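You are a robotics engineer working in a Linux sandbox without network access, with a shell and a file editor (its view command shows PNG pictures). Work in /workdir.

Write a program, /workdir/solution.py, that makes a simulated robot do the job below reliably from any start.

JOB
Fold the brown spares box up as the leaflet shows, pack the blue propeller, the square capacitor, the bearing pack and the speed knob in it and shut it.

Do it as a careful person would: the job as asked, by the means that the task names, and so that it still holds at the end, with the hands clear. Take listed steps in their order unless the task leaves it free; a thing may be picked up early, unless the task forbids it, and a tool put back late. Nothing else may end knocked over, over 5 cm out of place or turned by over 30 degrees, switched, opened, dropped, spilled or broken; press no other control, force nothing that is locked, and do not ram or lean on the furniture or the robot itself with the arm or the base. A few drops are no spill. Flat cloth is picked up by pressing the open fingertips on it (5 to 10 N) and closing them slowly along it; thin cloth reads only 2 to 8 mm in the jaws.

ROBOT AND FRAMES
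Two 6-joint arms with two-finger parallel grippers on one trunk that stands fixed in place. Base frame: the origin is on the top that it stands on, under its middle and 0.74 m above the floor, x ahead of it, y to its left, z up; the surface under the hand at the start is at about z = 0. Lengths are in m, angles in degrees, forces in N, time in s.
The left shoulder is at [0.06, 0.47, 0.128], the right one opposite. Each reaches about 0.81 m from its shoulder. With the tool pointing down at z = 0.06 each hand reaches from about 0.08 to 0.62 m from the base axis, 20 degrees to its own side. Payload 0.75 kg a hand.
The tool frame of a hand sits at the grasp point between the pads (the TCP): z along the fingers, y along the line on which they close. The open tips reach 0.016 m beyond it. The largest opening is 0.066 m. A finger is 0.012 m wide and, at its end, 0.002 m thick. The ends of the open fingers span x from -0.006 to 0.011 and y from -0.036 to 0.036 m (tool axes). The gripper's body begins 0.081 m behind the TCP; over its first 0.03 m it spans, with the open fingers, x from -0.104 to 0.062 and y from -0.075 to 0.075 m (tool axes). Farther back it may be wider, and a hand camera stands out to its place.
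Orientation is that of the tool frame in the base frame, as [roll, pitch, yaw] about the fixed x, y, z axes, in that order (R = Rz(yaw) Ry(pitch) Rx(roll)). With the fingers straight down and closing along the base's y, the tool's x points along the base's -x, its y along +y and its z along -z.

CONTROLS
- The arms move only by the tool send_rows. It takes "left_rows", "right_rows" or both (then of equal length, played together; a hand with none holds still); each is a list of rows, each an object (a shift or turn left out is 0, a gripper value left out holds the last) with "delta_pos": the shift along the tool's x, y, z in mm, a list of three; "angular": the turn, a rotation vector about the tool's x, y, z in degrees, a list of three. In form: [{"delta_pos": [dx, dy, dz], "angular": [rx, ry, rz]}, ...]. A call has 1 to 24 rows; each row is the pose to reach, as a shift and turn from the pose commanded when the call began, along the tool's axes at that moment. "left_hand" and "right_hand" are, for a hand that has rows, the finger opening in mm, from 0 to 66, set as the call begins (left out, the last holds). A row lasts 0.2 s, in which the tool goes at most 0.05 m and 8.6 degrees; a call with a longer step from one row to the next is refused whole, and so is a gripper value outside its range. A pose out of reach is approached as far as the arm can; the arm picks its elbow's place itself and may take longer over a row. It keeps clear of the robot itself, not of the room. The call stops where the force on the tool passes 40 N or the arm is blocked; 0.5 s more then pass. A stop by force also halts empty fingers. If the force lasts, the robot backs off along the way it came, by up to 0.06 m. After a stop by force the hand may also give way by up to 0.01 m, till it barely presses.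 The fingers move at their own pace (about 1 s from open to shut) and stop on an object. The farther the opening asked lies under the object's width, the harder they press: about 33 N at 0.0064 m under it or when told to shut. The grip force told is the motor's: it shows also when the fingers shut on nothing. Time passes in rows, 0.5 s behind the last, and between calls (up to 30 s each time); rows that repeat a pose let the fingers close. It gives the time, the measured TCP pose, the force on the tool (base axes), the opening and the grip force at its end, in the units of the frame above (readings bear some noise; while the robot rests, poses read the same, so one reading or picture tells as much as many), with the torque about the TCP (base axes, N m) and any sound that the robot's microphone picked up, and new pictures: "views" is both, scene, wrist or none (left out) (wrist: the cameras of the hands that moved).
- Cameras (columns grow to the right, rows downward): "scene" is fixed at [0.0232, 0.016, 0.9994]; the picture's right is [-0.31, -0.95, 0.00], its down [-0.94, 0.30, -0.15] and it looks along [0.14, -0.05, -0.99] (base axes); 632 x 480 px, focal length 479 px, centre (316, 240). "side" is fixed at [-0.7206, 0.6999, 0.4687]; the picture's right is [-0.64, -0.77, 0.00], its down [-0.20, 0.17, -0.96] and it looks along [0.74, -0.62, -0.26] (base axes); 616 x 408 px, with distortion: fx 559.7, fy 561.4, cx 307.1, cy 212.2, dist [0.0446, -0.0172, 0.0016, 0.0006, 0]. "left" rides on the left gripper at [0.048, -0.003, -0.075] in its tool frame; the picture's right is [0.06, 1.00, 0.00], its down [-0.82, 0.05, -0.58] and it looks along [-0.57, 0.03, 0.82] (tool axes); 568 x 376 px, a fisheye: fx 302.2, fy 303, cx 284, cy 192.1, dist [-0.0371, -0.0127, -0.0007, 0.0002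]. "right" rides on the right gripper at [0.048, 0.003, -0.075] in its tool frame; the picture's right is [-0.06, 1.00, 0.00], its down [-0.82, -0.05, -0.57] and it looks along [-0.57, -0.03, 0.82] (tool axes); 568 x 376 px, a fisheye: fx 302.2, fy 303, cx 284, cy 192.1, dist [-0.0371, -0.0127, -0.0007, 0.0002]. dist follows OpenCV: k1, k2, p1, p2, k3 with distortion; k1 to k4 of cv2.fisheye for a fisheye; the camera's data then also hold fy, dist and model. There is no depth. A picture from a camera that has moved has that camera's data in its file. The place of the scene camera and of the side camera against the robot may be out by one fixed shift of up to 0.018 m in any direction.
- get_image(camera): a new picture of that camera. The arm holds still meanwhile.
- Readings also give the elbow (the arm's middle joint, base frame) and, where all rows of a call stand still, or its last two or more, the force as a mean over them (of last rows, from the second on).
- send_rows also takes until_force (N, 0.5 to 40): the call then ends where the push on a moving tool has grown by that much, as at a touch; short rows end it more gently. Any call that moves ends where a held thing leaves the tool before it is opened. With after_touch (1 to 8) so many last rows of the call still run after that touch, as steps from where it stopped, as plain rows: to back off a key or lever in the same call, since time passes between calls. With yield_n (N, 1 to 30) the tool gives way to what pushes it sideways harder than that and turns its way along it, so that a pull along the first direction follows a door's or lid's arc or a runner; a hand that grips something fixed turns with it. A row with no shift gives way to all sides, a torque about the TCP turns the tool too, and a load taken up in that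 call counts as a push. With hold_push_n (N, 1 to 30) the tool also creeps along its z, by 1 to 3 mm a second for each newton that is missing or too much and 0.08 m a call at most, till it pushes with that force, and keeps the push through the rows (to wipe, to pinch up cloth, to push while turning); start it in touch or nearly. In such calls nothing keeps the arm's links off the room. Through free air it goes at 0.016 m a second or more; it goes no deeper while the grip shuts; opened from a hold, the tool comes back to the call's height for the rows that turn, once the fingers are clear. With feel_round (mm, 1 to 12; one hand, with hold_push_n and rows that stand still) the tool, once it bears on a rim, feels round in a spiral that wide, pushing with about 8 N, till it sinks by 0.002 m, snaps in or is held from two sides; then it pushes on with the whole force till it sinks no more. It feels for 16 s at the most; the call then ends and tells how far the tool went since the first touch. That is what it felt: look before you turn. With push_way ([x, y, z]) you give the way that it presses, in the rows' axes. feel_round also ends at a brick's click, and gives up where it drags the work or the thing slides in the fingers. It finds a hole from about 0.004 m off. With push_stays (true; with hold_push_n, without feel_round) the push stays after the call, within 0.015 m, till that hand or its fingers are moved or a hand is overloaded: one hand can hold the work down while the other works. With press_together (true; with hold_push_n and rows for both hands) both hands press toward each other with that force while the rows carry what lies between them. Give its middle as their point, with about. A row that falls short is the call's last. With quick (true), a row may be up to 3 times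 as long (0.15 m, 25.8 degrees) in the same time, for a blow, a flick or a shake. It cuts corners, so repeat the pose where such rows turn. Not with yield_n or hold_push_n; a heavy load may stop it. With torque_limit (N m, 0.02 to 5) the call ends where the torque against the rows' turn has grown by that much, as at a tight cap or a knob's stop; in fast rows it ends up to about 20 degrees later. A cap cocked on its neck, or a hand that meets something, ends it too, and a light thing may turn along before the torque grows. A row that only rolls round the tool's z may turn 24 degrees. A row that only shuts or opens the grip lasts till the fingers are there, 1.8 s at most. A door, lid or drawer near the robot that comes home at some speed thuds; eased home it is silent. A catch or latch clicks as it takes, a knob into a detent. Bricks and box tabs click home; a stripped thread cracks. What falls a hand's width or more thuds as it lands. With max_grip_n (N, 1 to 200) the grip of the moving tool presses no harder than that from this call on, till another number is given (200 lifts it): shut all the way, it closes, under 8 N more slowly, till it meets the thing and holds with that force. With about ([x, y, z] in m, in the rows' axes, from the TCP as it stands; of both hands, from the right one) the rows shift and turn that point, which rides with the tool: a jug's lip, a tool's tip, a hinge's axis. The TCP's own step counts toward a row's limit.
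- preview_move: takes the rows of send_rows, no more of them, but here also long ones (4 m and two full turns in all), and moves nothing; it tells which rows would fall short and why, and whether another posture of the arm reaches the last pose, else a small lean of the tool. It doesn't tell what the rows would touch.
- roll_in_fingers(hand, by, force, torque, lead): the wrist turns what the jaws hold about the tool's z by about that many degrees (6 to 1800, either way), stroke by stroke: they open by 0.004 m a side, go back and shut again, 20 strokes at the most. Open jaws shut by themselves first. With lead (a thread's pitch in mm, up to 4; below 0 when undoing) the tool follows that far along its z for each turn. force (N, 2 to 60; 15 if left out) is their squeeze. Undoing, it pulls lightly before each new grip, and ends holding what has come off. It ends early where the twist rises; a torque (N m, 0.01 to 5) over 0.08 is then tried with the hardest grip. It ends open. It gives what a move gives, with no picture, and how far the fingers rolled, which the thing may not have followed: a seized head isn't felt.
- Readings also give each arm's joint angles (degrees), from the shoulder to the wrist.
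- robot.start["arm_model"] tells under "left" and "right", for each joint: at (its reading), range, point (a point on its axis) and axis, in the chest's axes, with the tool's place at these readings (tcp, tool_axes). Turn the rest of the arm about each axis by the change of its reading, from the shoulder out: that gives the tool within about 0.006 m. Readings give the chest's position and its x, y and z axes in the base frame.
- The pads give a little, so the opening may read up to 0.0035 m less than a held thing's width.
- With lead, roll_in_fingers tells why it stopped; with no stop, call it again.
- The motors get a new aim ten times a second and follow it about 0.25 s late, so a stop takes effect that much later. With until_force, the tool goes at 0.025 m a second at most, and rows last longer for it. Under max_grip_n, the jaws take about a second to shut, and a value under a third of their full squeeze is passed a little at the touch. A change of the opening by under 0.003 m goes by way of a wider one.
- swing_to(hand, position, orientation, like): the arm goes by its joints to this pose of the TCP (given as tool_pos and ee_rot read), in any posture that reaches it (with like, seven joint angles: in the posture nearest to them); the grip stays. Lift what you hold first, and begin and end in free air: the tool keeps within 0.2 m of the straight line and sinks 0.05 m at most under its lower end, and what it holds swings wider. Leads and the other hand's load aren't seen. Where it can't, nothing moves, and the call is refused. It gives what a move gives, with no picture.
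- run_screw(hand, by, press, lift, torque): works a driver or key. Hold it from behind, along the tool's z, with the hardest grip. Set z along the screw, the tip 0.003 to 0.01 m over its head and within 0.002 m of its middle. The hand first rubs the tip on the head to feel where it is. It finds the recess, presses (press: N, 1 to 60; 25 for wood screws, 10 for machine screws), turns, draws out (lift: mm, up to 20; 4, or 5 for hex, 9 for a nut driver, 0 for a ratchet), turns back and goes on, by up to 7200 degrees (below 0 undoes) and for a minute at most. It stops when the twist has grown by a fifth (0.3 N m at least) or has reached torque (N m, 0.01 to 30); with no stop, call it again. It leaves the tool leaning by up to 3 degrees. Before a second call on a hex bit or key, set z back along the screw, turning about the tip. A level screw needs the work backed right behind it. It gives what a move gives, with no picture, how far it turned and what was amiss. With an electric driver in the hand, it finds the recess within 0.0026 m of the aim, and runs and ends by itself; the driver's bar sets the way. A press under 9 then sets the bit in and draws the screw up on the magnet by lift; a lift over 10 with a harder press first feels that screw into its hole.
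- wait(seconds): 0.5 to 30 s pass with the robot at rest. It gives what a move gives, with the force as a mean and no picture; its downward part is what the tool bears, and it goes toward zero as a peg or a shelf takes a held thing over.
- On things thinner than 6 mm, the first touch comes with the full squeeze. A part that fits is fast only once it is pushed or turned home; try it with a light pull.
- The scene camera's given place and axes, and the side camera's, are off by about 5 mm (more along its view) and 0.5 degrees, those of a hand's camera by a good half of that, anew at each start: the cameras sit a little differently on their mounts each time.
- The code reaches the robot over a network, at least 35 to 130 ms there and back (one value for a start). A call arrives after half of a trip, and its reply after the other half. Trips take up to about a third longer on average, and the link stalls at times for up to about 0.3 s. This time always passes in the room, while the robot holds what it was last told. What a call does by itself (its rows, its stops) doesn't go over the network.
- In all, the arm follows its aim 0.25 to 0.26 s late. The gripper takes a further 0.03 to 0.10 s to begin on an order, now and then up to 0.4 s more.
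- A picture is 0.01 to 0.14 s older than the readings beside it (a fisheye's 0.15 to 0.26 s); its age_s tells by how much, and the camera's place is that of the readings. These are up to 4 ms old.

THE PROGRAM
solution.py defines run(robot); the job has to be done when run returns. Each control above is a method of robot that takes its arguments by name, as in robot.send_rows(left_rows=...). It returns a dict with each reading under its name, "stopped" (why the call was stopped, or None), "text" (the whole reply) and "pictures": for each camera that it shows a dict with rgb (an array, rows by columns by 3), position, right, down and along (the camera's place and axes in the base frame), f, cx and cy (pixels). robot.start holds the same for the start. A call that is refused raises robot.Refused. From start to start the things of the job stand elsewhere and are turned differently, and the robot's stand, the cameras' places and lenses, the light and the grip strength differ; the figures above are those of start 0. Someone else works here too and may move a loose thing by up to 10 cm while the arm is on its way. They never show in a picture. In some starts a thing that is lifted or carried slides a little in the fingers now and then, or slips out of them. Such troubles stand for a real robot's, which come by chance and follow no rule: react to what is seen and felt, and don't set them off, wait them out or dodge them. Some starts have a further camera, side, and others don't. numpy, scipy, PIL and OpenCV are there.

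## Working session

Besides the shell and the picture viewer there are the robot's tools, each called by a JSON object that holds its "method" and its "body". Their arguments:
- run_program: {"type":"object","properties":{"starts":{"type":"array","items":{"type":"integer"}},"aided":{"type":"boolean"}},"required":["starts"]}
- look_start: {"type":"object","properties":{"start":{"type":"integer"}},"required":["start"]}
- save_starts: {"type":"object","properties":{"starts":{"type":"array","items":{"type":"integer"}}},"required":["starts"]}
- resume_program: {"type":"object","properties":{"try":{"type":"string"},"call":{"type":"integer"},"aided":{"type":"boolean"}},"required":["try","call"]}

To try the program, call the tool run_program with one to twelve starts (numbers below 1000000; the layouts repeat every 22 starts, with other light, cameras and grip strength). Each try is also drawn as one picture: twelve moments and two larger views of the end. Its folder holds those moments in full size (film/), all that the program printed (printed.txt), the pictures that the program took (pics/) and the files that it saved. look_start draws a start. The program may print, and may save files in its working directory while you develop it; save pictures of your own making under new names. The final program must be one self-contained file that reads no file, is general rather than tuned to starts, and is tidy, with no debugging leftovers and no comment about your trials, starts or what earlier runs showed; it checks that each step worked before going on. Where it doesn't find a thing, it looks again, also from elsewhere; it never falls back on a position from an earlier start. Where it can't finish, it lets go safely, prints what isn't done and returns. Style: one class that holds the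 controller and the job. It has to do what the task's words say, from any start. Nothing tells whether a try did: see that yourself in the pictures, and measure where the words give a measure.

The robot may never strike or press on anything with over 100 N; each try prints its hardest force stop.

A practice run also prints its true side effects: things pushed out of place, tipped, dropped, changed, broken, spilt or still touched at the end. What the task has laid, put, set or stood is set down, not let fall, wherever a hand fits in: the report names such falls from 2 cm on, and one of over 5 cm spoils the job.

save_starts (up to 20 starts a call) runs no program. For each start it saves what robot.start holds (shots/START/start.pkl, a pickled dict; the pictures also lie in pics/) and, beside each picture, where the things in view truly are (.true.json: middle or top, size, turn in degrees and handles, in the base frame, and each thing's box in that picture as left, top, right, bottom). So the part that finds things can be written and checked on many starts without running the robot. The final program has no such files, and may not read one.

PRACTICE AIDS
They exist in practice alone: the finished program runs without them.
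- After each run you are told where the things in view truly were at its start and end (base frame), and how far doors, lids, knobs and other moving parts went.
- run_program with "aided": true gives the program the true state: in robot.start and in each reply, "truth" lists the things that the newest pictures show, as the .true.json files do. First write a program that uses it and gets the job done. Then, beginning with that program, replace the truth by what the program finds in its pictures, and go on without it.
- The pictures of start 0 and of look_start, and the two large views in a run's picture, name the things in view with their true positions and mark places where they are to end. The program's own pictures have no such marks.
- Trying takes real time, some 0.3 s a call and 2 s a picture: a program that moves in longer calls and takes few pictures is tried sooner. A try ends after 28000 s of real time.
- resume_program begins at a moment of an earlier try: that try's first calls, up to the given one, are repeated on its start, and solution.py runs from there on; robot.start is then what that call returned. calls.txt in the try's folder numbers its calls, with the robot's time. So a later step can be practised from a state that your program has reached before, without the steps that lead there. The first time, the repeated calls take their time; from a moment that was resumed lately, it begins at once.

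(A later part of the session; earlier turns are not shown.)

{"method": "run_program", "body": {"starts": [110,111,112,113,114,115,116,117,118,119,120]}}

```text
start 110: the program ran to its end; ended at 1402 s after 880 calls; force stops 0; side effects: none; picture: runs/081_start110/film.png
truly, at the start (base frame, m): brown spares box middle [0.204, -0.107, 0.002], turned 149.0 degrees; blue propeller middle [0.322, 0.23, 0.01], turned -120.0 degrees; brown spares box inside top [0.203, -0.108, 0.003], turned 149.0 degrees; square capacitor middle [0.122, 0.152, 0.009], turned -96.0 degrees; bearing pack middle [0.186, 0.192, 0.009], turned 98.0 degrees; speed knob middle [0.267, 0.121, 0.009], turned -122.0 degrees; brown spares box wall top middle [0.271, 0.005, 0.002], turned to -0.0 degrees (shut 90.0, open 0.0); brown spares box front wall middle [0.257, -0.018, 0.002], turned to -0.0 degrees (shut 90.0, open 0.0); brown spares box inner wall middle [0.285, 0.028, 0.002], turned to 0.0 degrees (shut 90.0, open 0.0); brown spares box left front ear middle [0.352, -0.073, 0.002], turned to -0.0 degrees (shut 90.0, open 0.0); brown spares box right front ear middle [0.163, 0.04, 0.002], turned to -0.0 degrees (shut 90.0, open 0.0); brown spares box left side middle [0.299, -0.164, 0.002], turned to 0.0 degrees (shut 90.0, open 0.0); brown spares box right side middle [0.109, -0.05, 0.002], turned to 0.0 degrees (shut 90.0, open 0.0); leaflet middle [0.497, -0.153, 0.133], turned -86.0 degrees; marker pen middle [0.53, 0.4, 0.009], turned -78.0 degrees; brown spares box back wall middle [0.151, -0.195, 0.002], turned to -0.0 degrees (shut 90.0, open 0.0)
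truly, at the end (base frame, m): brown spares box middle [0.186, 0.034, 0.002], turned 179.0 degrees; blue propeller middle [0.156, 0.029, 0.013], turned -3.0 degrees; brown spares box inside top [0.186, 0.032, 0.003], turned 179.0 degrees; square capacitor middle [0.242, 0.058, 0.012], turned -1.0 degrees; bearing pack middle [0.237, 0.008, 0.012], turned 176.0 degrees; speed knob middle [0.188, 0.079, 0.012], turned -124.0 degrees; marker pen middle [0.53, 0.4, 0.009], turned -78.0 degrees; brown spares box wall top middle [0.188, 0.11, 0.05], turned to 90.7 degrees (shut 90.0, open 0.0); leaflet middle [0.497, -0.153, 0.133], turned -86.0 degrees; brown spares box left front ear middle [0.245, 0.108, 0.026], turned to 89.6 degrees (shut 90.0, open 0.0); brown spares box front wall middle [0.188, 0.113, 0.026], turned to 89.4 degrees (shut 90.0, open 0.0); brown spares box inner wall middle [0.188, 0.106, 0.026], turned to 88.5 degrees (shut 90.0, open 0.0); brown spares box lid flap middle [0.188, 0.102, 0.023], turned to 85.1 degrees (shut 90.0, open 0.0); brown spares box right front ear middle [0.131, 0.111, 0.026], turned to 89.6 degrees (shut 90.0, open 0.0); desk calendar middle [0.61, 0.26, 0.065], turned -98.0 degrees; brown spares box left back ear middle [0.244, -0.042, 0.026], turned to 92.4 degrees (shut 90.0, open 0.0)
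truly, parts that move: brown spares box wall top turns from 90 (shut) to 0 (open) degrees: -0 at the start, -0.2 to 99 on the way, 90.7 at the end; brown spares box front wall turns from 90 (shut) to 0 (open) degrees: -0 at the start, -0.1 to 90.7 on the way, 89.4 at the end; brown spares box inner wall turns from 90 (shut) to 0 (open) degrees: 0 at the start, 0 to 110.7 on the way, 88.5 at the end; brown spares box left front ear turns from 90 (shut) to 0 (open) degrees: -0 at the start, -10 to 158.7 on the way, 89.6 at the end; brown spares box right front ear turns from 90 (shut) to 0 (open) degrees: -0 at the start, -13.3 to 159 on the way, 89.6 at the end; brown spares box left side turns from 90 (shut) to 0 (open) degrees: 0 at the start, 0 to 139.4 on the way, 89.8 at the end; brown spares box right side turns from 90 (shut) to 0 (open) degrees: 0 at the start, 0 to 140.9 on the way, 89.8 at the end; brown spares box back wall turns from 90 (shut) to 0 (open) degrees: -0 at the start, -0.7 to 90.7 on the way, 87.9 at the end

start 111: the program ran to its end; ended at 1400 s after 883 calls; force stops 0; side effects: none; picture: runs/081_start111/film.png
truly, at the start (base frame, m): brown spares box middle [0.144, -0.188, 0.002], turned 152.0 degrees; blue propeller middle [0.243, 0.142, 0.01], turned -120.0 degrees; brown spares box inside top [0.143, -0.189, 0.003], turned 152.0 degrees; square capacitor middle [0.121, 0.18, 0.009], turned 133.0 degrees; bearing pack middle [0.348, 0.28, 0.009], turned -13.0 degrees; speed knob middle [0.238, 0.242, 0.009], turned 93.0 degrees; leaflet middle [0.502, -0.131, 0.133], turned -76.0 degrees; brown spares box left front ear middle [0.291, -0.146, 0.002], turned to -0.0 degrees (shut 90.0, open 0.0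); brown spares box inner wall middle [0.218, -0.048, 0.002], turned to 0.0 degrees (shut 90.0, open 0.0); brown spares box wall top middle [0.205, -0.072, 0.002], turned to -0.0 degrees (shut 90.0, open 0.0); brown spares box front wall middle [0.192, -0.096, 0.002], turned to -0.0 degrees (shut 90.0, open 0.0); brown spares box left side middle [0.242, -0.239, 0.002], turned to 0.0 degrees (shut 90.0, open 0.0); brown spares box right front ear middle [0.095, -0.043, 0.002], turned to -0.0 degrees (shut 90.0, open 0.0); marker pen middle [0.53, 0.35, 0.009], turned -78.0 degrees; brown spares box left back ear middle [0.194, -0.33, 0.002], turned to 0.0 degrees (shut 90.0, open 0.0); desk calendar middle [0.61, 0.21, 0.065], turned -98.0 degrees
truly, at the end (base frame, m): brown spares box middle [0.192, 0.03, 0.002], turned 179.0 degrees; blue propeller middle [0.164, 0.027, 0.013], turned -7.0 degrees; brown spares box inside top [0.192, 0.029, 0.003], turned 179.0 degrees; square capacitor middle [0.248, 0.054, 0.012], turned 179.0 degrees; bearing pack middle [0.245, 0.005, 0.012], turned 178.0 degrees; speed knob middle [0.195, 0.074, 0.012], turned 93.0 degrees; marker pen middle [0.53, 0.35, 0.009], turned -78.0 degrees; brown spares box wall top middle [0.194, 0.106, 0.05], turned to 90.7 degrees (shut 90.0, open 0.0); brown spares box left front ear middle [0.251, 0.105, 0.026], turned to 89.6 degrees (shut 90.0, open 0.0); brown spares box front wall middle [0.194, 0.11, 0.026], turned to 89.4 degrees (shut 90.0, open 0.0); brown spares box inner wall middle [0.194, 0.103, 0.026], turned to 88.5 degrees (shut 90.0, open 0.0); leaflet middle [0.502, -0.131, 0.133], turned -76.0 degrees; brown spares box lid flap middle [0.194, 0.098, 0.024], turned to 84.8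 degrees (shut 90.0, open 0.0); brown spares box right front ear middle [0.136, 0.108, 0.026], turned to 89.6 degrees (shut 90.0, open 0.0); desk calendar middle [0.61, 0.21, 0.065], turned -98.0 degrees; brown spares box left back ear middle [0.25, -0.047, 0.026], turned to 89.4 degrees (shut 90.0, open 0.0)
truly, parts that move: brown spares box left front ear turns from 90 (shut) to 0 (open) degrees: -0 at the start, -11 to 158.2 on the way, 89.6 at the end; brown spares box inner wall turns from 90 (shut) to 0 (open) degrees: 0 at the start, 0 to 110.9 on the way, 88.5 at the end; brown spares box wall top turns from 90 (shut) to 0 (open) degrees: -0 at the start, -0.2 to 98.2 on the way, 90.7 at the end; brown spares box front wall turns from 90 (shut) to 0 (open) degrees: -0 at the start, -0.1 to 90.4 on the way, 89.4 at the end; brown spares box left side turns from 90 (shut) to 0 (open) degrees: 0 at the start, 0 to 139.8 on the way, 89.7 at the end; brown spares box right front ear turns from 90 (shut) to 0 (open) degrees: -0 at the start, -11.7 to 158.9 on the way, 89.6 at the end; brown spares box left back ear turns from 90 (shut) to 0 (open) degrees: 0 at the start, -11 to 158.5 on the way, 89.4 at the end; brown spares box right side turns from 90 (shut) to 0 (open) degrees: 0 at the start, 0 to 140.2 on the way, 89.7 at the end

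start 112: the program ran to its end; ended at 1478 s after 880 calls; force stops 0; side effects: none; picture: runs/081_start112/film.png
truly, at the start (base frame, m): brown spares box middle [0.233, -0.007, 0.002], turned -15.0 degrees; blue propeller middle [0.119, -0.202, 0.011], turned 91.0 degrees; brown spares box inside top [0.233, -0.006, 0.003], turned -15.0 degrees; square capacitor middle [0.235, -0.353, 0.009], turned -11.0 degrees; bearing pack middle [0.166, -0.294, 0.009], turned 126.0 degrees; speed knob middle [0.279, -0.294, 0.009], turned 113.0 degrees; brown spares box right side middle [0.34, -0.035, 0.002], turned to 0.0 degrees (shut 90.0, open 0.0); brown spares box front wall middle [0.206, -0.107, 0.002], turned to -0.0 degrees (shut 90.0, open 0.0); brown spares box right front ear middle [0.313, -0.137, 0.002], turned to -0.0 degrees (shut 90.0, open 0.0); brown spares box back wall middle [0.259, 0.093, 0.002], turned to -0.0 degrees (shut 90.0, open 0.0); brown spares box right back ear middle [0.365, 0.064, 0.002], turned to 0.0 degrees (shut 90.0, open 0.0); brown spares box wall top middle [0.2, -0.134, 0.002], turned to -0.0 degrees (shut 90.0, open 0.0); brown spares box inner wall middle [0.193, -0.16, 0.002], turned to -0.0 degrees (shut 90.0, open 0.0); brown spares box left side middle [0.125, 0.021, 0.002], turned to 0.0 degrees (shut 90.0, open 0.0); brown spares box left front ear middle [0.099, -0.081, 0.002], turned to -0.0 degrees (shut 90.0, open 0.0); brown spares box left back ear middle [0.152, 0.12, 0.002], turned to 0.0 degrees (shut 90.0, open 0.0)
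truly, at the end (base frame, m): brown spares box middle [0.185, -0.031, 0.002], turned 3.0 degrees; blue propeller middle [0.155, -0.028, 0.013], turned -4.0 degrees; brown spares box inside top [0.185, -0.029, 0.003], turned 3.0 degrees; square capacitor middle [0.239, -0.051, 0.012], turned -179.0 degrees; bearing pack middle [0.233, 0.0, 0.012], turned 3.0 degrees; speed knob middle [0.188, -0.074, 0.012], turned 114.0 degrees; brown spares box wall top middle [0.189, -0.107, 0.05], turned to 90.9 degrees (shut 90.0, open 0.0); brown spares box right front ear middle [0.246, -0.104, 0.026], turned to 89.6 degrees (shut 90.0, open 0.0); brown spares box front wall middle [0.189, -0.11, 0.026], turned to 89.4 degrees (shut 90.0, open 0.0); brown spares box inner wall middle [0.189, -0.103, 0.026], turned to 88.2 degrees (shut 90.0, open 0.0); brown spares box lid flap middle [0.188, -0.099, 0.024], turned to 85.3 degrees (shut 90.0, open 0.0); brown spares box left front ear middle [0.131, -0.11, 0.026], turned to 89.6 degrees (shut 90.0, open 0.0); brown spares box right back ear middle [0.24, 0.046, 0.026], turned to 93.0 degrees (shut 90.0, open 0.0); brown spares box back wall middle [0.181, 0.049, 0.026], turned to 87.9 degrees (shut 90.0, open 0.0)
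truly, parts that move: brown spares box right side turns from 90 (shut) to 0 (open) degrees: 0 at the start, 0 to 139.1 on the way, 89.8 at the end; brown spares box front wall turns from 90 (shut) to 0 (open) degrees: -0 at the start, -0.1 to 90.7 on the way, 89.4 at the end; brown spares box right front ear turns from 90 (shut) to 0 (open) degrees: -0 at the start, -9.5 to 158.8 on the way, 89.6 at the end; brown spares box back wall turns from 90 (shut) to 0 (open) degrees: -0 at the start, -0.6 to 90.7 on the way, 87.9 at the end; brown spares box right back ear turns from 90 (shut) to 0 (open) degrees: 0 at the start, -9.4 to 158 on the way, 93 at the end; brown spares box wall top turns from 90 (shut) to 0 (open) degrees: -0 at the start, -0.3 to 98.9 on the way, 90.9 at the end; brown spares box inner wall turns from 90 (shut) to 0 (open) degrees: -0 at the start, -0 to 110.7 on the way, 88.2 at the end; brown spares box left side turns from 90 (shut) to 0 (open) degrees: 0 at the start, 0 to 140 on the way, 89.8 at the end
Trying again, because stopped in row 10 (right hand): the held thing left the tool; the commanded pose is now the measured one.

start 113: the program ran to its end; ended at 1388 s after 882 calls; force stops 0; side effects: none; picture: runs/081_start113/film.png
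truly, at the start (base frame, m): brown spares box middle [0.156, 0.167, 0.002], turned 20.0 degrees; blue propeller middle [0.192, -0.207, 0.01], turned 17.0 degrees; brown spares box inside top [0.155, 0.168, 0.003], turned 20.0 degrees; square capacitor middle [0.078, -0.034, 0.009], turned -108.0 degrees; bearing pack middle [0.017, -0.24, 0.009], turned -179.0 degrees; speed knob middle [0.15, -0.309, 0.009], turned -156.0 degrees; brown spares box right front ear middle [0.295, 0.105, 0.002], turned to -0.0 degrees (shut 90.0, open 0.0); brown spares box inner wall middle [0.209, 0.018, 0.002], turned to 0.0 degrees (shut 90.0, open 0.0); brown spares box wall top middle [0.2, 0.044, 0.002], turned to -0.0 degrees (shut 90.0, open 0.0); brown spares box front wall middle [0.191, 0.069, 0.002], turned to -0.0 degrees (shut 90.0, open 0.0); brown spares box right side middle [0.26, 0.204, 0.002], turned to 0.0 degrees (shut 90.0, open 0.0); brown spares box left front ear middle [0.087, 0.03, 0.002], turned to -0.0 degrees (shut 90.0, open 0.0); brown spares box right back ear middle [0.225, 0.301, 0.002], turned to 0.0 degrees (shut 90.0, open 0.0); brown spares box left side middle [0.052, 0.129, 0.002], turned to 0.0 degrees (shut 90.0, open 0.0); brown spares box back wall middle [0.121, 0.264, 0.002], turned to -0.0 degrees (shut 90.0, open 0.0); brown spares box left back ear middle [0.017, 0.226, 0.002], turned to 0.0 degrees (shut 90.0, open 0.0)
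truly, at the end (base frame, m): brown spares box middle [0.186, -0.035, 0.002], turned 1.0 degrees; blue propeller middle [0.159, -0.033, 0.013], turned -5.0 degrees; brown spares box inside top [0.186, -0.033, 0.003], turned 1.0 degrees; square capacitor middle [0.24, -0.057, 0.012], turned 180.0 degrees; bearing pack middle [0.238, -0.009, 0.012], turned 179.0 degrees; speed knob middle [0.188, -0.079, 0.012], turned -154.0 degrees; brown spares box wall top middle [0.187, -0.111, 0.05], turned to 90.8 degrees (shut 90.0, open 0.0); brown spares box right front ear middle [0.245, -0.11, 0.026], turned to 89.6 degrees (shut 90.0, open 0.0); brown spares box front wall middle [0.187, -0.114, 0.026], turned to 89.4 degrees (shut 90.0, open 0.0); brown spares box inner wall middle [0.187, -0.107, 0.026], turned to 88.3 degrees (shut 90.0, open 0.0); brown spares box lid flap middle [0.187, -0.102, 0.023], turned to 85.2 degrees (shut 90.0, open 0.0); brown spares box left front ear middle [0.13, -0.111, 0.026], turned to 89.6 degrees (shut 90.0, open 0.0); brown spares box right back ear middle [0.245, 0.041, 0.026], turned to 92.3 degrees (shut 90.0, open 0.0); brown spares box back wall middle [0.185, 0.045, 0.026], turned to 87.9 degrees (shut 90.0, open 0.0)
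truly, parts that move: brown spares box right front ear turns from 90 (shut) to 0 (open) degrees: -0 at the start, -8 to 159.9 on the way, 89.6 at the end; brown spares box inner wall turns from 90 (shut) to 0 (open) degrees: 0 at the start, 0 to 110.4 on the way, 88.3 at the end; brown spares box wall top turns from 90 (shut) to 0 (open) degrees: -0 at the start, -0.2 to 98.8 on the way, 90.8 at the end; brown spares box front wall turns from 90 (shut) to 0 (open) degrees: -0 at the start, -0.1 to 90.7 on the way, 89.4 at the end; brown spares box right side turns from 90 (shut) to 0 (open) degrees: 0 at the start, 0 to 138.4 on the way, 89.7 at the end; brown spares box left front ear turns from 90 (shut) to 0 (open) degrees: -0 at the start, -11.5 to 158.8 on the way, 89.6 at the end; brown spares box right back ear turns from 90 (shut) to 0 (open) degrees: 0 at the start, -8 to 156.4 on the way, 92.3 at the end; brown spares box left side turns from 90 (shut) to 0 (open) degrees: 0 at the start, 0 to 140 on the way, 89.8 at the end
Trying again, because stopped in row 10 (right hand): the held thing left the tool; the commanded pose is now the measured one.

start 114: the program ran to its end; ended at 1538 s after 935 calls; force stops 0; side effects: none; picture: runs/081_start114/film.png
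truly, at the start (base frame, m): brown spares box middle [0.256, 0.128, 0.002], turned 38.0 degrees; blue propeller middle [0.111, -0.234, 0.01], turned 8.0 degrees; brown spares box inside top [0.255, 0.129, 0.003], turned 38.0 degrees; square capacitor middle [0.247, -0.099, 0.009], turned -112.0 degrees; bearing pack middle [0.084, -0.088, 0.009], turned 168.0 degrees; speed knob middle [0.332, -0.132, 0.009], turned -15.0 degrees; brown spares box front wall middle [0.32, 0.047, 0.002], turned to -0.0 degrees (shut 90.0, open 0.0); brown spares box wall top middle [0.337, 0.025, 0.002], turned to -0.0 degrees (shut 90.0, open 0.0); brown spares box right front ear middle [0.408, 0.114, 0.002], turned to -0.0 degrees (shut 90.0, open 0.0); brown spares box inner wall middle [0.354, 0.004, 0.002], turned to 0.0 degrees (shut 90.0, open 0.0); brown spares box right side middle [0.343, 0.196, 0.002], turned to 0.0 degrees (shut 90.0, open 0.0); brown spares box left front ear middle [0.235, -0.023, 0.002], turned to -0.0 degrees (shut 90.0, open 0.0); brown spares box left side middle [0.169, 0.059, 0.002], turned to 0.0 degrees (shut 90.0, open 0.0); brown spares box back wall middle [0.192, 0.209, 0.002], turned to -0.0 degrees (shut 90.0, open 0.0); brown spares box right back ear middle [0.279, 0.277, 0.002], turned to 0.0 degrees (shut 90.0, open 0.0); brown spares box left back ear middle [0.106, 0.14, 0.002], turned to 0.0 degrees (shut 90.0, open 0.0)
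truly, at the end (base frame, m): brown spares box middle [0.184, -0.027, 0.002], turned 2.0 degrees; blue propeller middle [0.154, -0.025, 0.013], turned -5.0 degrees; brown spares box inside top [0.184, -0.025, 0.003], turned 2.0 degrees; square capacitor middle [0.237, -0.048, 0.012], turned -179.0 degrees; bearing pack middle [0.231, 0.002, 0.012], turned 2.0 degrees; speed knob middle [0.185, -0.073, 0.012], turned -14.0 degrees; brown spares box wall top middle [0.186, -0.103, 0.05], turned to 90.0 degrees (shut 90.0, open 0.0); brown spares box right front ear middle [0.244, -0.102, 0.026], turned to 89.6 degrees (shut 90.0, open 0.0); brown spares box front wall middle [0.186, -0.107, 0.026], turned to 89.4 degrees (shut 90.0, open 0.0); brown spares box inner wall middle [0.186, -0.099, 0.026], turned to 89.1 degrees (shut 90.0, open 0.0); brown spares box lid flap middle [0.186, -0.095, 0.023], turned to 85.0 degrees (shut 90.0, open 0.0); brown spares box left front ear middle [0.129, -0.105, 0.026], turned to 89.6 degrees (shut 90.0, open 0.0); brown spares box right back ear middle [0.242, 0.049, 0.026], turned to 92.2 degrees (shut 90.0, open 0.0); brown spares box back wall middle [0.182, 0.053, 0.026], turned to 87.9 degrees (shut 90.0, open 0.0)
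truly, parts that move: brown spares box front wall turns from 90 (shut) to 0 (open) degrees: -0 at the start, -0.1 to 90.8 on the way, 89.4 at the end; brown spares box wall top turns from 90 (shut) to 0 (open) degrees: -0 at the start, -0.2 to 98.7 on the way, 90 at the end; brown spares box right front ear turns from 90 (shut) to 0 (open) degrees: -0 at the start, -9.6 to 159.4 on the way, 89.6 at the end; brown spares box inner wall turns from 90 (shut) to 0 (open) degrees: 0 at the start, 0 to 111 on the way, 89.1 at the end; brown spares box right side turns from 90 (shut) to 0 (open) degrees: 0 at the start, 0 to 139.2 on the way, 89.8 at the end; brown spares box left front ear turns from 90 (shut) to 0 (open) degrees: -0 at the start, -10.4 to 158.4 on the way, 89.6 at the end; brown spares box left side turns from 90 (shut) to 0 (open) degrees: 0 at the start, 0 to 139.5 on the way, 89.8 at the end; brown spares box back wall turns from 90 (shut) to 0 (open) degrees: -0 at the start, -0.4 to 90.7 on the way, 87.9 at the end
Trying again, because the bearing pack has slipped out.

start 115: the program ran to its end; ended at 1455 s after 913 calls; force stops 0; side effects: none; picture: runs/081_start115/film.png
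truly, at the start (base frame, m): brown spares box middle [0.185, -0.074, 0.002], turned -148.0 degrees; blue propeller middle [0.326, 0.125, 0.01], turned 69.0 degrees; brown spares box inside top [0.186, -0.076, 0.003], turned -148.0 degrees; square capacitor middle [0.152, 0.194, 0.009], turned -120.0 degrees; bearing pack middle [0.28, 0.234, 0.009], turned 135.0 degrees; speed knob middle [0.289, 0.325, 0.009], turned 11.0 degrees; brown spares box lid flap middle [0.339, -0.325, 0.002], turned to 0.0 degrees (shut 90.0, open 0.0); brown spares box lid middle [0.29, -0.246, 0.002], turned to 0.0 degrees (shut 90.0, open 0.0); brown spares box right lid wing middle [0.206, -0.301, 0.002], turned to 0.0 degrees (shut 90.0, open 0.0); brown spares box left lid wing middle [0.378, -0.196, 0.002], turned to 0.0 degrees (shut 90.0, open 0.0); leaflet middle [0.528, -0.148, 0.133], turned -90.0 degrees; brown spares box left front ear middle [0.224, 0.073, 0.002], turned to -0.0 degrees (shut 90.0, open 0.0); marker pen middle [0.53, 0.4, 0.009], turned -78.0 degrees; desk calendar middle [0.61, 0.26, 0.065], turned -98.0 degrees; brown spares box back wall middle [0.239, -0.162, 0.002], turned to -0.0 degrees (shut 90.0, open 0.0); brown spares box right back ear middle [0.145, -0.22, 0.002], turned to 0.0 degrees (shut 90.0, open 0.0)
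truly, at the end (base frame, m): brown spares box middle [0.185, 0.029, 0.002], turned 179.0 degrees; blue propeller middle [0.149, 0.024, 0.013], turned -118.0 degrees; brown spares box inside top [0.185, 0.027, 0.003], turned 179.0 degrees; square capacitor middle [0.24, 0.051, 0.012], turned -1.0 degrees; bearing pack middle [0.236, 0.001, 0.012], turned 179.0 degrees; speed knob middle [0.188, 0.072, 0.012], turned 11.0 degrees; marker pen middle [0.53, 0.4, 0.009], turned -78.0 degrees; brown spares box wall top middle [0.186, 0.105, 0.05], turned to 90.1 degrees (shut 90.0, open 0.0); brown spares box left front ear middle [0.243, 0.104, 0.026], turned to 89.6 degrees (shut 90.0, open 0.0); brown spares box front wall middle [0.186, 0.108, 0.026], turned to 89.4 degrees (shut 90.0, open 0.0); brown spares box inner wall middle [0.186, 0.101, 0.026], turned to 89.0 degrees (shut 90.0, open 0.0); leaflet middle [0.528, -0.148, 0.133], turned -90.0 degrees; brown spares box lid flap middle [0.186, 0.096, 0.023], turned to 84.7 degrees (shut 90.0, open 0.0); desk calendar middle [0.61, 0.26, 0.065], turned -98.0 degrees; brown spares box left back ear middle [0.244, -0.048, 0.026], turned to 90.1 degrees (shut 90.0, open 0.0); brown spares box back wall middle [0.185, -0.052, 0.026], turned to 87.6 degrees (shut 90.0, open 0.0)
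truly, parts that move: brown spares box lid flap turns from 90 (shut) to 0 (open) degrees: 0 at the start, -16.9 to 129.7 on the way, 84.7 at the end; brown spares box lid turns from 90 (shut) to 0 (open) degrees: 0 at the start, -2.9 to 95 on the way, 95 at the end; brown spares box right lid wing turns from 90 (shut) to 0 (open) degrees: 0 at the start, 0 to 153.2 on the way, 90.8 at the end; brown spares box left lid wing turns from 90 (shut) to 0 (open) degrees: 0 at the start, -0.1 to 152.6 on the way, 90.5 at the end; brown spares box left front ear turns from 90 (shut) to 0 (open) degrees: -0 at the start, -9.6 to 158.9 on the way, 89.6 at the end; brown spares box back wall turns from 90 (shut) to 0 (open) degrees: -0 at the start, -0.6 to 90.7 on the way, 87.6 at the end; brown spares box right back ear turns from 90 (shut) to 0 (open) degrees: 0 at the start, -14.6 to 159.1 on the way, 90.1 at the end; brown spares box left back ear turns from 90 (shut) to 0 (open) degrees: 0 at the start, -9.6 to 157 on the way, 90.1 at the end
Trying again, because the blue propeller is not between the fingers.
Trying again, because stopped in row 11 (left hand): the held thing left the tool; the commanded pose is now the measured one.

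start 116: the program ran to its end; ended at 1447 s after 916 calls; force stops 0; side effects: none; picture: runs/081_start116/film.png
truly, at the start (base frame, m): brown spares box middle [0.12, -0.143, 0.002], turned 178.0 degrees; blue propeller middle [0.268, 0.163, 0.01], turned 17.0 degrees; brown spares box inside top [0.12, -0.144, 0.003], turned 178.0 degrees; square capacitor middle [0.14, 0.197, 0.009], turned 102.0 degrees; bearing pack middle [0.087, 0.248, 0.009], turned 87.0 degrees; speed knob middle [0.025, 0.279, 0.009], turned -96.0 degrees; brown spares box left front ear middle [0.235, -0.042, 0.002], turned to -0.0 degrees (shut 90.0, open 0.0); leaflet middle [0.428, -0.161, 0.133], turned -104.0 degrees; brown spares box inner wall middle [0.127, 0.015, 0.002], turned to 0.0 degrees (shut 90.0, open 0.0); brown spares box wall top middle [0.126, -0.012, 0.002], turned to -0.0 degrees (shut 90.0, open 0.0); brown spares box left side middle [0.231, -0.147, 0.002], turned to 0.0 degrees (shut 90.0, open 0.0); brown spares box front wall middle [0.125, -0.039, 0.002], turned to -0.0 degrees (shut 90.0, open 0.0); marker pen middle [0.48, 0.4, 0.009], turned -78.0 degrees; brown spares box left back ear middle [0.226, -0.25, 0.002], turned to 0.0 degrees (shut 90.0, open 0.0); desk calendar middle [0.56, 0.26, 0.065], turned -98.0 degrees; brown spares box back wall middle [0.116, -0.246, 0.002], turned to -0.0 degrees (shut 90.0, open 0.0)
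truly, at the end (base frame, m): brown spares box middle [0.18, 0.035, 0.002], turned 178.0 degrees; blue propeller middle [0.148, 0.035, 0.013], turned 112.0 degrees; brown spares box inside top [0.18, 0.033, 0.003], turned 178.0 degrees; square capacitor middle [0.234, 0.055, 0.012], turned 178.0 degrees; bearing pack middle [0.23, 0.006, 0.012], turned 179.0 degrees; speed knob middle [0.184, 0.078, 0.012], turned -102.0 degrees; marker pen middle [0.48, 0.4, 0.009], turned -78.0 degrees; leaflet middle [0.428, -0.161, 0.133], turned -104.0 degrees; brown spares box wall top middle [0.182, 0.111, 0.05], turned to 90.5 degrees (shut 90.0, open 0.0); brown spares box left front ear middle [0.24, 0.109, 0.026], turned to 89.6 degrees (shut 90.0, open 0.0); desk calendar middle [0.56, 0.26, 0.065], turned -98.0 degrees; brown spares box front wall middle [0.182, 0.114, 0.026], turned to 89.4 degrees (shut 90.0, open 0.0); brown spares box inner wall middle [0.182, 0.107, 0.026], turned to 88.7 degrees (shut 90.0, open 0.0); brown spares box lid flap middle [0.182, 0.102, 0.024], turned to 84.8 degrees (shut 90.0, open 0.0); brown spares box left back ear middle [0.238, -0.043, 0.026], turned to 89.4 degrees (shut 90.0, open 0.0); brown spares box back wall middle [0.178, -0.045, 0.026], turned to 87.5 degrees (shut 90.0, open 0.0)
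truly, parts that move: brown spares box left front ear turns from 90 (shut) to 0 (open) degrees: -0 at the start, -10.2 to 158.8 on the way, 89.6 at the end; brown spares box inner wall turns from 90 (shut) to 0 (open) degrees: 0 at the start, 0 to 110.4 on the way, 88.7 at the end; brown spares box wall top turns from 90 (shut) to 0 (open) degrees: -0 at the start, -0.2 to 98.5 on the way, 90.5 at the end; brown spares box left side turns from 90 (shut) to 0 (open) degrees: 0 at the start, 0 to 139.4 on the way, 89.7 at the end; brown spares box front wall turns from 90 (shut) to 0 (open) degrees: -0 at the start, -0.1 to 90.6 on the way, 89.4 at the end; brown spares box left back ear turns from 90 (shut) to 0 (open) degrees: 0 at the start, -10.2 to 158.6 on the way, 89.4 at the end; brown spares box back wall turns from 90 (shut) to 0 (open) degrees: -0 at the start, -0.6 to 90.7 on the way, 87.5 at the end; brown spares box left lid wing turns from 90 (shut) to 0 (open) degrees: 0 at the start, -0.4 to 152.4 on the way, 90.2 at the end
Trying again, because the speed knob is not between the fingers.

start 117: the program ran to its end; ended at 1466 s after 909 calls; force stops 0; side effects: none; picture: runs/081_start117/film.png
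truly, at the start (base frame, m): brown spares box middle [0.056, -0.184, 0.002], turned -174.0 degrees; blue propeller middle [0.238, 0.221, 0.01], turned -103.0 degrees; brown spares box inside top [0.056, -0.185, 0.003], turned -174.0 degrees; square capacitor middle [0.035, 0.174, 0.009], turned -134.0 degrees; bearing pack middle [0.184, 0.355, 0.009], turned -24.0 degrees; speed knob middle [0.127, 0.255, 0.009], turned 18.0 degrees; brown spares box left lid wing middle [0.176, -0.377, 0.002], turned to 0.0 degrees (shut 90.0, open 0.0); brown spares box left back ear middle [0.176, -0.275, 0.002], turned to 0.0 degrees (shut 90.0, open 0.0); marker pen middle [0.48, 0.35, 0.009], turned -78.0 degrees; leaflet middle [0.442, -0.115, 0.133], turned -97.0 degrees; brown spares box lid middle [0.076, -0.384, 0.002], turned to 0.0 degrees (shut 90.0, open 0.0); desk calendar middle [0.56, 0.21, 0.065], turned -98.0 degrees; brown spares box left side middle [0.166, -0.173, 0.002], turned to 0.0 degrees (shut 90.0, open 0.0); brown spares box back wall middle [0.066, -0.286, 0.002], turned to -0.0 degrees (shut 90.0, open 0.0)
truly, at the end (base frame, m): brown spares box middle [0.188, 0.031, 0.002], turned 179.0 degrees; blue propeller middle [0.16, 0.028, 0.013], turned -5.0 degrees; brown spares box inside top [0.188, 0.03, 0.003], turned 179.0 degrees; square capacitor middle [0.241, 0.054, 0.012], turned 0.0 degrees; speed knob middle [0.191, 0.076, 0.012], turned 16.0 degrees; marker pen middle [0.48, 0.35, 0.009], turned -78.0 degrees; brown spares box wall top middle [0.19, 0.107, 0.05], turned to 90.9 degrees (shut 90.0, open 0.0); leaflet middle [0.442, -0.115, 0.133], turned -97.0 degrees; brown spares box left front ear middle [0.247, 0.106, 0.026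], turned to 89.6 degrees (shut 90.0, open 0.0); brown spares box front wall middle [0.19, 0.111, 0.026], turned to 89.4 degrees (shut 90.0, open 0.0); brown spares box inner wall middle [0.19, 0.104, 0.026], turned to 88.3 degrees (shut 90.0, open 0.0); brown spares box lid flap middle [0.19, 0.099, 0.024], turned to 85.3 degrees (shut 90.0, open 0.0); desk calendar middle [0.56, 0.21, 0.065], turned -98.0 degrees; brown spares box right front ear middle [0.132, 0.108, 0.026], turned to 89.6 degrees (shut 90.0, open 0.0); brown spares box left back ear middle [0.247, -0.044, 0.026], turned to 93.1 degrees (shut 90.0, open 0.0); brown spares box back wall middle [0.187, -0.048, 0.026], turned to 87.9 degrees (shut 90.0, open 0.0)
truly, parts that move: brown spares box left lid wing turns from 90 (shut) to 0 (open) degrees: 0 at the start, -1.6 to 155 on the way, 91.9 at the end; brown spares box left back ear turns from 90 (shut) to 0 (open) degrees: 0 at the start, -10 to 156.9 on the way, 93.1 at the end; brown spares box lid turns from 90 (shut) to 0 (open) degrees: 0 at the start, -2.6 to 94.4 on the way, 94.4 at the end; brown spares box left side turns from 90 (shut) to 0 (open) degrees: 0 at the start, 0 to 139.3 on the way, 89.8 at the end; brown spares box back wall turns from 90 (shut) to 0 (open) degrees: -0 at the start, -0.6 to 90.7 on the way, 87.9 at the end; brown spares box right lid wing turns from 90 (shut) to 0 (open) degrees: 0 at the start, 0 to 154 on the way, 91.4 at the end; brown spares box right back ear turns from 90 (shut) to 0 (open) degrees: 0 at the start, -9.6 to 159.2 on the way, 93.1 at the end; brown spares box inner wall turns from 90 (shut) to 0 (open) degrees: 0 at the start, 0 to 109.9 on the way, 88.3 at the end
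Trying again, because the blue propeller is not between the fingers.

start 118: the program ran to its end; ended at 1449 s after 883 calls; force stops 0; side effects: none; picture: runs/081_start118/film.png
truly, at the start (base frame, m): brown spares box middle [0.18, -0.118, 0.002], turned -169.0 degrees; blue propeller middle [0.303, 0.148, 0.01], turned 37.0 degrees; brown spares box inside top [0.18, -0.12, 0.003], turned -169.0 degrees; square capacitor middle [0.093, 0.178, 0.009], turned -97.0 degrees; bearing pack middle [0.056, 0.101, 0.009], turned 147.0 degrees; speed knob middle [0.261, 0.256, 0.009], turned 126.0 degrees; leaflet middle [0.468, -0.167, 0.133], turned -90.0 degrees; brown spares box left side middle [0.288, -0.096, 0.002], turned to 0.0 degrees (shut 90.0, open 0.0); brown spares box left front ear middle [0.268, 0.006, 0.002], turned to -0.0 degrees (shut 90.0, open 0.0); brown spares box left back ear middle [0.308, -0.197, 0.002], turned to 0.0 degrees (shut 90.0, open 0.0); marker pen middle [0.48, 0.35, 0.009], turned -78.0 degrees; desk calendar middle [0.56, 0.21, 0.065], turned -98.0 degrees; brown spares box front wall middle [0.159, -0.017, 0.002], turned to -0.0 degrees (shut 90.0, open 0.0); brown spares box back wall middle [0.2, -0.219, 0.002], turned to -0.0 degrees (shut 90.0, open 0.0); brown spares box wall top middle [0.154, 0.01, 0.002], turned to -0.0 degrees (shut 90.0, open 0.0); brown spares box inner wall middle [0.149, 0.036, 0.002], turned to 0.0 degrees (shut 90.0, open 0.0)
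truly, at the end (base frame, m): brown spares box middle [0.185, 0.028, 0.002], turned 179.0 degrees; blue propeller middle [0.153, 0.029, 0.013], turned 114.0 degrees; brown spares box inside top [0.185, 0.027, 0.003], turned 179.0 degrees; square capacitor middle [0.242, 0.05, 0.012], turned -1.0 degrees; bearing pack middle [0.234, 0.001, 0.012], turned 178.0 degrees; speed knob middle [0.188, 0.074, 0.012], turned 124.0 degrees; marker pen middle [0.48, 0.35, 0.009], turned -78.0 degrees; leaflet middle [0.468, -0.167, 0.133], turned -90.0 degrees; brown spares box wall top middle [0.187, 0.104, 0.05], turned to 90.9 degrees (shut 90.0, open 0.0); brown spares box left front ear middle [0.244, 0.103, 0.026], turned to 89.6 degrees (shut 90.0, open 0.0); brown spares box front wall middle [0.187, 0.108, 0.026], turned to 89.4 degrees (shut 90.0, open 0.0); brown spares box inner wall middle [0.187, 0.101, 0.026], turned to 88.3 degrees (shut 90.0, open 0.0); brown spares box lid flap middle [0.186, 0.096, 0.024], turned to 85.3 degrees (shut 90.0, open 0.0); desk calendar middle [0.56, 0.21, 0.065], turned -98.0 degrees; brown spares box left back ear middle [0.243, -0.048, 0.026], turned to 91.7 degrees (shut 90.0, open 0.0); brown spares box back wall middle [0.183, -0.052, 0.026], turned to 87.8 degrees (shut 90.0, open 0.0)
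truly, parts that move: brown spares box left side turns from 90 (shut) to 0 (open) degrees: 0 at the start, 0 to 140 on the way, 89.8 at the end; brown spares box left front ear turns from 90 (shut) to 0 (open) degrees: -0 at the start, -11.5 to 158.4 on the way, 89.6 at the end; brown spares box left back ear turns from 90 (shut) to 0 (open) degrees: 0 at the start, -11.4 to 155.8 on the way, 91.7 at the end; brown spares box front wall turns from 90 (shut) to 0 (open) degrees: -0 at the start, -0.1 to 90.8 on the way, 89.4 at the end; brown spares box back wall turns from 90 (shut) to 0 (open) degrees: -0 at the start, -0.6 to 90.7 on the way, 87.8 at the end; brown spares box wall top turns from 90 (shut) to 0 (open) degrees: -0 at the start, -0.3 to 98.8 on the way, 90.9 at the end; brown spares box inner wall turns from 90 (shut) to 0 (open) degrees: 0 at the start, 0 to 110.3 on the way, 88.3 at the end; brown spares box left lid wing turns from 90 (shut) to 0 (open) degrees: 0 at the start, -1.4 to 153.2 on the way, 90.8 at the end

start 119: the program ran to its end; ended at 1481 s after 934 calls; force stops 0; side effects: none; picture: runs/081_start119/film.png
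truly, at the start (base frame, m): brown spares box middle [0.142, -0.135, 0.002], turned 179.0 degrees; blue propeller middle [0.116, 0.246, 0.01], turned 3.0 degrees; brown spares box inside top [0.142, -0.137, 0.003], turned 179.0 degrees; square capacitor middle [0.107, 0.122, 0.009], turned -106.0 degrees; bearing pack middle [0.224, 0.154, 0.009], turned 52.0 degrees; speed knob middle [0.244, 0.09, 0.009], turned 10.0 degrees; leaflet middle [0.503, -0.143, 0.133], turned -77.0 degrees; brown spares box left side middle [0.253, -0.137, 0.002], turned to 0.0 degrees (shut 90.0, open 0.0); brown spares box left front ear middle [0.255, -0.032, 0.002], turned to -0.0 degrees (shut 90.0, open 0.0); brown spares box left back ear middle [0.251, -0.24, 0.002], turned to 0.0 degrees (shut 90.0, open 0.0); brown spares box front wall middle [0.144, -0.032, 0.002], turned to -0.0 degrees (shut 90.0, open 0.0); brown spares box wall top middle [0.145, -0.005, 0.002], turned to -0.0 degrees (shut 90.0, open 0.0); brown spares box inner wall middle [0.145, 0.022, 0.002], turned to 0.0 degrees (shut 90.0, open 0.0); brown spares box back wall middle [0.14, -0.238, 0.002], turned to -0.0 degrees (shut 90.0, open 0.0); brown spares box left lid wing middle [0.239, -0.341, 0.002], turned to 0.0 degrees (shut 90.0, open 0.0); brown spares box right side middle [0.032, -0.133, 0.002], turned to 0.0 degrees (shut 90.0, open 0.0)
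truly, at the end (base frame, m): brown spares box middle [0.184, 0.033, 0.002], turned 178.0 degrees; blue propeller middle [0.151, 0.035, 0.013], turned 111.0 degrees; brown spares box inside top [0.184, 0.031, 0.003], turned 178.0 degrees; square capacitor middle [0.241, 0.054, 0.012], turned -3.0 degrees; bearing pack middle [0.236, 0.005, 0.012], turned 175.0 degrees; speed knob middle [0.189, 0.078, 0.012], turned 10.0 degrees; marker pen middle [0.53, 0.4, 0.009], turned -78.0 degrees; brown spares box wall top middle [0.188, 0.109, 0.05], turned to 91.0 degrees (shut 90.0, open 0.0); brown spares box left front ear middle [0.245, 0.106, 0.026], turned to 89.6 degrees (shut 90.0, open 0.0); brown spares box front wall middle [0.188, 0.112, 0.026], turned to 89.4 degrees (shut 90.0, open 0.0); brown spares box inner wall middle [0.187, 0.105, 0.026], turned to 88.1 degrees (shut 90.0, open 0.0); leaflet middle [0.503, -0.143, 0.133], turned -77.0 degrees; brown spares box lid flap middle [0.187, 0.1, 0.024], turned to 84.9 degrees (shut 90.0, open 0.0); desk calendar middle [0.61, 0.26, 0.065], turned -98.0 degrees; brown spares box left back ear middle [0.241, -0.045, 0.026], turned to 90.2 degrees (shut 90.0, open 0.0); brown spares box back wall middle [0.181, -0.047, 0.026], turned to 87.6 degrees (shut 90.0, open 0.0)
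truly, parts that move: brown spares box left side turns from 90 (shut) to 0 (open) degrees: 0 at the start, 0 to 139.8 on the way, 89.7 at the end; brown spares box left front ear turns from 90 (shut) to 0 (open) degrees: -0 at the start, -11 to 159.7 on the way, 89.6 at the end; brown spares box left back ear turns from 90 (shut) to 0 (open) degrees: 0 at the start, -10.9 to 157.8 on the way, 90.2 at the end; brown spares box front wall turns from 90 (shut) to 0 (open) degrees: -0 at the start, -0.1 to 90.6 on the way, 89.4 at the end; brown spares box wall top turns from 90 (shut) to 0 (open) degrees: -0 at the start, -0.2 to 98.3 on the way, 91 at the end; brown spares box inner wall turns from 90 (shut) to 0 (open) degrees: 0 at the start, 0 to 108.9 on the way, 88.1 at the end; brown spares box back wall turns from 90 (shut) to 0 (open) degrees: -0 at the start, -0.3 to 90.7 on the way, 87.6 at the end; brown spares box left lid wing turns from 90 (shut) to 0 (open) degrees: 0 at the start, -0.7 to 152.6 on the way, 90.5 at the end
Trying again, because the speed knob is not between the fingers.

start 120: the program ran to its end; ended at 1472 s after 898 calls; force stops 0; side effects: none; picture: runs/081_start120/film.png
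truly, at the start (base frame, m): brown spares box middle [0.054, -0.152, 0.002], turned 172.0 degrees; blue propeller middle [0.315, 0.139, 0.01], turned 71.0 degrees; brown spares box inside top [0.053, -0.153, 0.003], turned 172.0 degrees; square capacitor middle [0.034, 0.203, 0.009], turned -103.0 degrees; bearing pack middle [0.193, 0.32, 0.009], turned 143.0 degrees; speed knob middle [0.099, 0.129, 0.009], turned 131.0 degrees; leaflet middle [0.506, -0.251, 0.133], turned -73.0 degrees; marker pen middle [0.53, 0.35, 0.009], turned -78.0 degrees; brown spares box left lid wing middle [0.126, -0.368, 0.002], turned to 0.0 degrees (shut 90.0, open 0.0); desk calendar middle [0.61, 0.21, 0.065], turned -98.0 degrees; brown spares box left back ear middle [0.149, -0.268, 0.002], turned to 0.0 degrees (shut 90.0, open 0.0); brown spares box left side middle [0.163, -0.166, 0.002], turned to 0.0 degrees (shut 90.0, open 0.0); brown spares box lid middle [0.027, -0.351, 0.002], turned to -0.0 degrees (shut 90.0, open 0.0)
truly, at the end (base frame, m): brown spares box middle [0.182, 0.029, 0.002], turned 178.0 degrees; blue propeller middle [0.147, 0.025, 0.013], turned -127.0 degrees; brown spares box inside top [0.182, 0.027, 0.003], turned 178.0 degrees; square capacitor middle [0.236, 0.05, 0.012], turned -1.0 degrees; bearing pack middle [0.232, 0.001, 0.012], turned 177.0 degrees; speed knob middle [0.185, 0.073, 0.012], turned 123.0 degrees; leaflet middle [0.506, -0.251, 0.133], turned -73.0 degrees; marker pen middle [0.53, 0.35, 0.009], turned -78.0 degrees; brown spares box wall top middle [0.185, 0.105, 0.05], turned to 90.9 degrees (shut 90.0, open 0.0); brown spares box left front ear middle [0.242, 0.103, 0.026], turned to 89.6 degrees (shut 90.0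, open 0.0); brown spares box front wall middle [0.185, 0.108, 0.026], turned to 89.4 degrees (shut 90.0, open 0.0); brown spares box inner wall middle [0.185, 0.101, 0.026], turned to 88.3 degrees (shut 90.0, open 0.0); brown spares box lid flap middle [0.185, 0.097, 0.024], turned to 84.8 degrees (shut 90.0, open 0.0); brown spares box right front ear middle [0.128, 0.107, 0.026], turned to 89.6 degrees (shut 90.0, open 0.0); brown spares box left back ear middle [0.239, -0.049, 0.026], turned to 89.8 degrees (shut 90.0, open 0.0); brown spares box back wall middle [0.179, -0.051, 0.026], turned to 87.6 degrees (shut 90.0, open 0.0)
truly, parts that move: brown spares box left lid wing turns from 90 (shut) to 0 (open) degrees: 0 at the start, -1.1 to 154.7 on the way, 91.6 at the end; brown spares box left back ear turns from 90 (shut) to 0 (open) degrees: 0 at the start, -9.1 to 157.1 on the way, 89.8 at the end; brown spares box left side turns from 90 (shut) to 0 (open) degrees: 0 at the start, 0 to 138.9 on the way, 89.7 at the end; brown spares box lid turns from 90 (shut) to 0 (open) degrees: -0 at the start, -1.1 to 94.8 on the way, 94.8 at the end; brown spares box back wall turns from 90 (shut) to 0 (open) degrees: -0 at the start, -0.4 to 90.7 on the way, 87.6 at the end; brown spares box right lid wing turns from 90 (shut) to 0 (open) degrees: 0 at the start, 0 to 153.9 on the way, 91.2 at the end; brown spares box left front ear turns from 90 (shut) to 0 (open) degrees: -0 at the start, -9.1 to 159 on the way, 89.6 at the end; brown spares box inner wall turns from 90 (shut) to 0 (open) degrees: 0 at the start, 0 to 109.3 on the way, 88.3 at the end
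Trying again, because stopped in row 8 (left hand): the held thing left the tool; the commanded pose is now the measured one.
```

View /workdir/runs/081_start117/film.png

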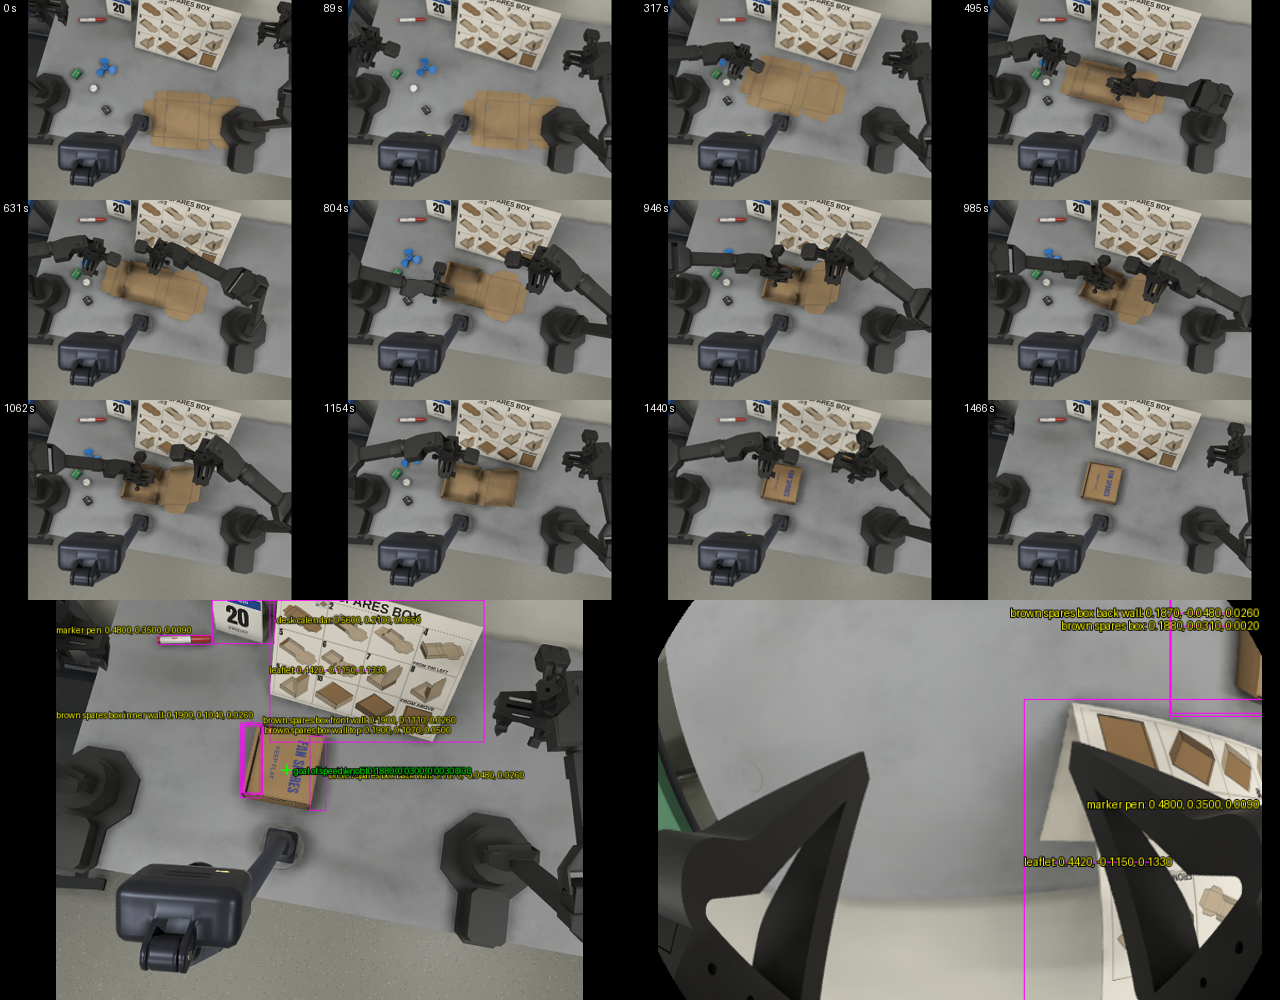

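```bash
cd /workdir; for d in runs/081_*; do echo "$d: $(cat $d/printed.txt | cut -c1-90 | tr '\n' '|')"; done; ls runs/081_start117; ls runs/081_start117/pics | grep png | tail -50 | tr '\n' ' '; cat tools/v; ls runs/081_start117/film
```

```text
runs/081_start110: 
runs/081_start111: 
runs/081_start112: Trying again, because stopped in row 10 (right hand): the held thing left the tool; the co|
runs/081_start113: Trying again, because stopped in row 10 (right hand): the held thing left the tool; the co|
runs/081_start114: Trying again, because the bearing pack has slipped out.|
runs/081_start115: Trying again, because the blue propeller is not between the fingers.|Trying again, because stopped in row 11 (left hand): the held thing left the tool; the com|
runs/081_start116: Trying again, because the speed knob is not between the fingers.|
runs/081_start117: Trying again, because the blue propeller is not between the fingers.|
runs/081_start118: 
runs/081_start119: Trying again, because the speed knob is not between the fingers.|
runs/081_start120: Trying again, because stopped in row 8 (left hand): the held thing left the tool; the comm|
calls.txt
film
film.png
pics
printed.txt
solution.py
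630_scene.png 640_left.png 641_scene.png 652_right.png 653_scene.png 667_right.png 668_scene.png 673_left.png 674_scene.png 684_left.png 685_scene.png 696_right.png 697_scene.png 712_right.png 713_scene.png 717_right.png 718_scene.png 736_left.png 737_scene.png 741_left.png 742_scene.png 745_left.png 748_left.png 770_left.png 775_left.png 776_scene.png 779_left.png 782_left.png 804_left.png 809_left.png 810_scene.png 813_left.png 816_left.png 819_left.png 836_left.png 837_scene.png 840_left.png 843_left.png 865_left.png 870_left.png 871_scene.png 874_left.png 877_left.png 899_left.png 906_left.png 907_scene.png 938_left.png 939_scene.png 943_right.png 944_scene.png #!/usr/bin/env python3
# tools/v [-r run] [-c x0,y0,x1,y1] [-s scale] [-n cols] patterns...  -> view/a.png
import sys,glob,cv2,numpy as np,argparse,os
p=argparse.ArgumentParser();p.add_argument('-r');p.add_argument('-c');p.add_argument('-s',type=float,default=1);p.add_argument('-n',type=int,default=2);p.add_argument('-l',type=int,default=99);p.add_argument('pat',nargs='+');a=p.parse_args()
r=sorted(glob.glob('/workdir/runs/'+(a.r or '*')))[-1]
fs=[f for q in a.pat for f in sorted(glob.glob(f'{r}/pics/*{q}*.png') if '/' not in q else glob.glob(f'{r}/{q}*.png'))][-a.l:]
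ims=[]
for f in fs:
    im=cv2.imread(f)
    if a.c: x0,y0,x1,y1=map(int,a.c.split(','));im=im[y0:y1,x0:x1]
    im=cv2.resize(im,None,fx=a.s,fy=a.s,interpolation=cv2.INTER_CUBIC if a.s>1 else cv2.INTER_AREA);cv2.putText(im,os.path.basename(f)[:-4],(3,14),0,.5,(0,0,255),1);ims.append(im)
h,w=max(i.shape[0] for i in ims),max(i.shape[1] for i in ims);n=min(a.n,len(ims));o=np.zeros((h*-(-len(ims)//n),w*n,3),np.uint8)
for k,i in enumerate(ims): o[k//n*h:k//n*h+i.shape[0],k%n*w:k%n*w+i.shape[1]]=i
cv2.imwrite('/workdir/view/a.png',o);print(r,len(fs),o.shape)
00_0s.png
01_89s.png
02_317s.png
03_495s.png
04_631s.png
05_804s.png
06_946s.png
07_985s.png
08_1062s.png
09_1154s.png
10_1440s.png
11_1466s.png
```

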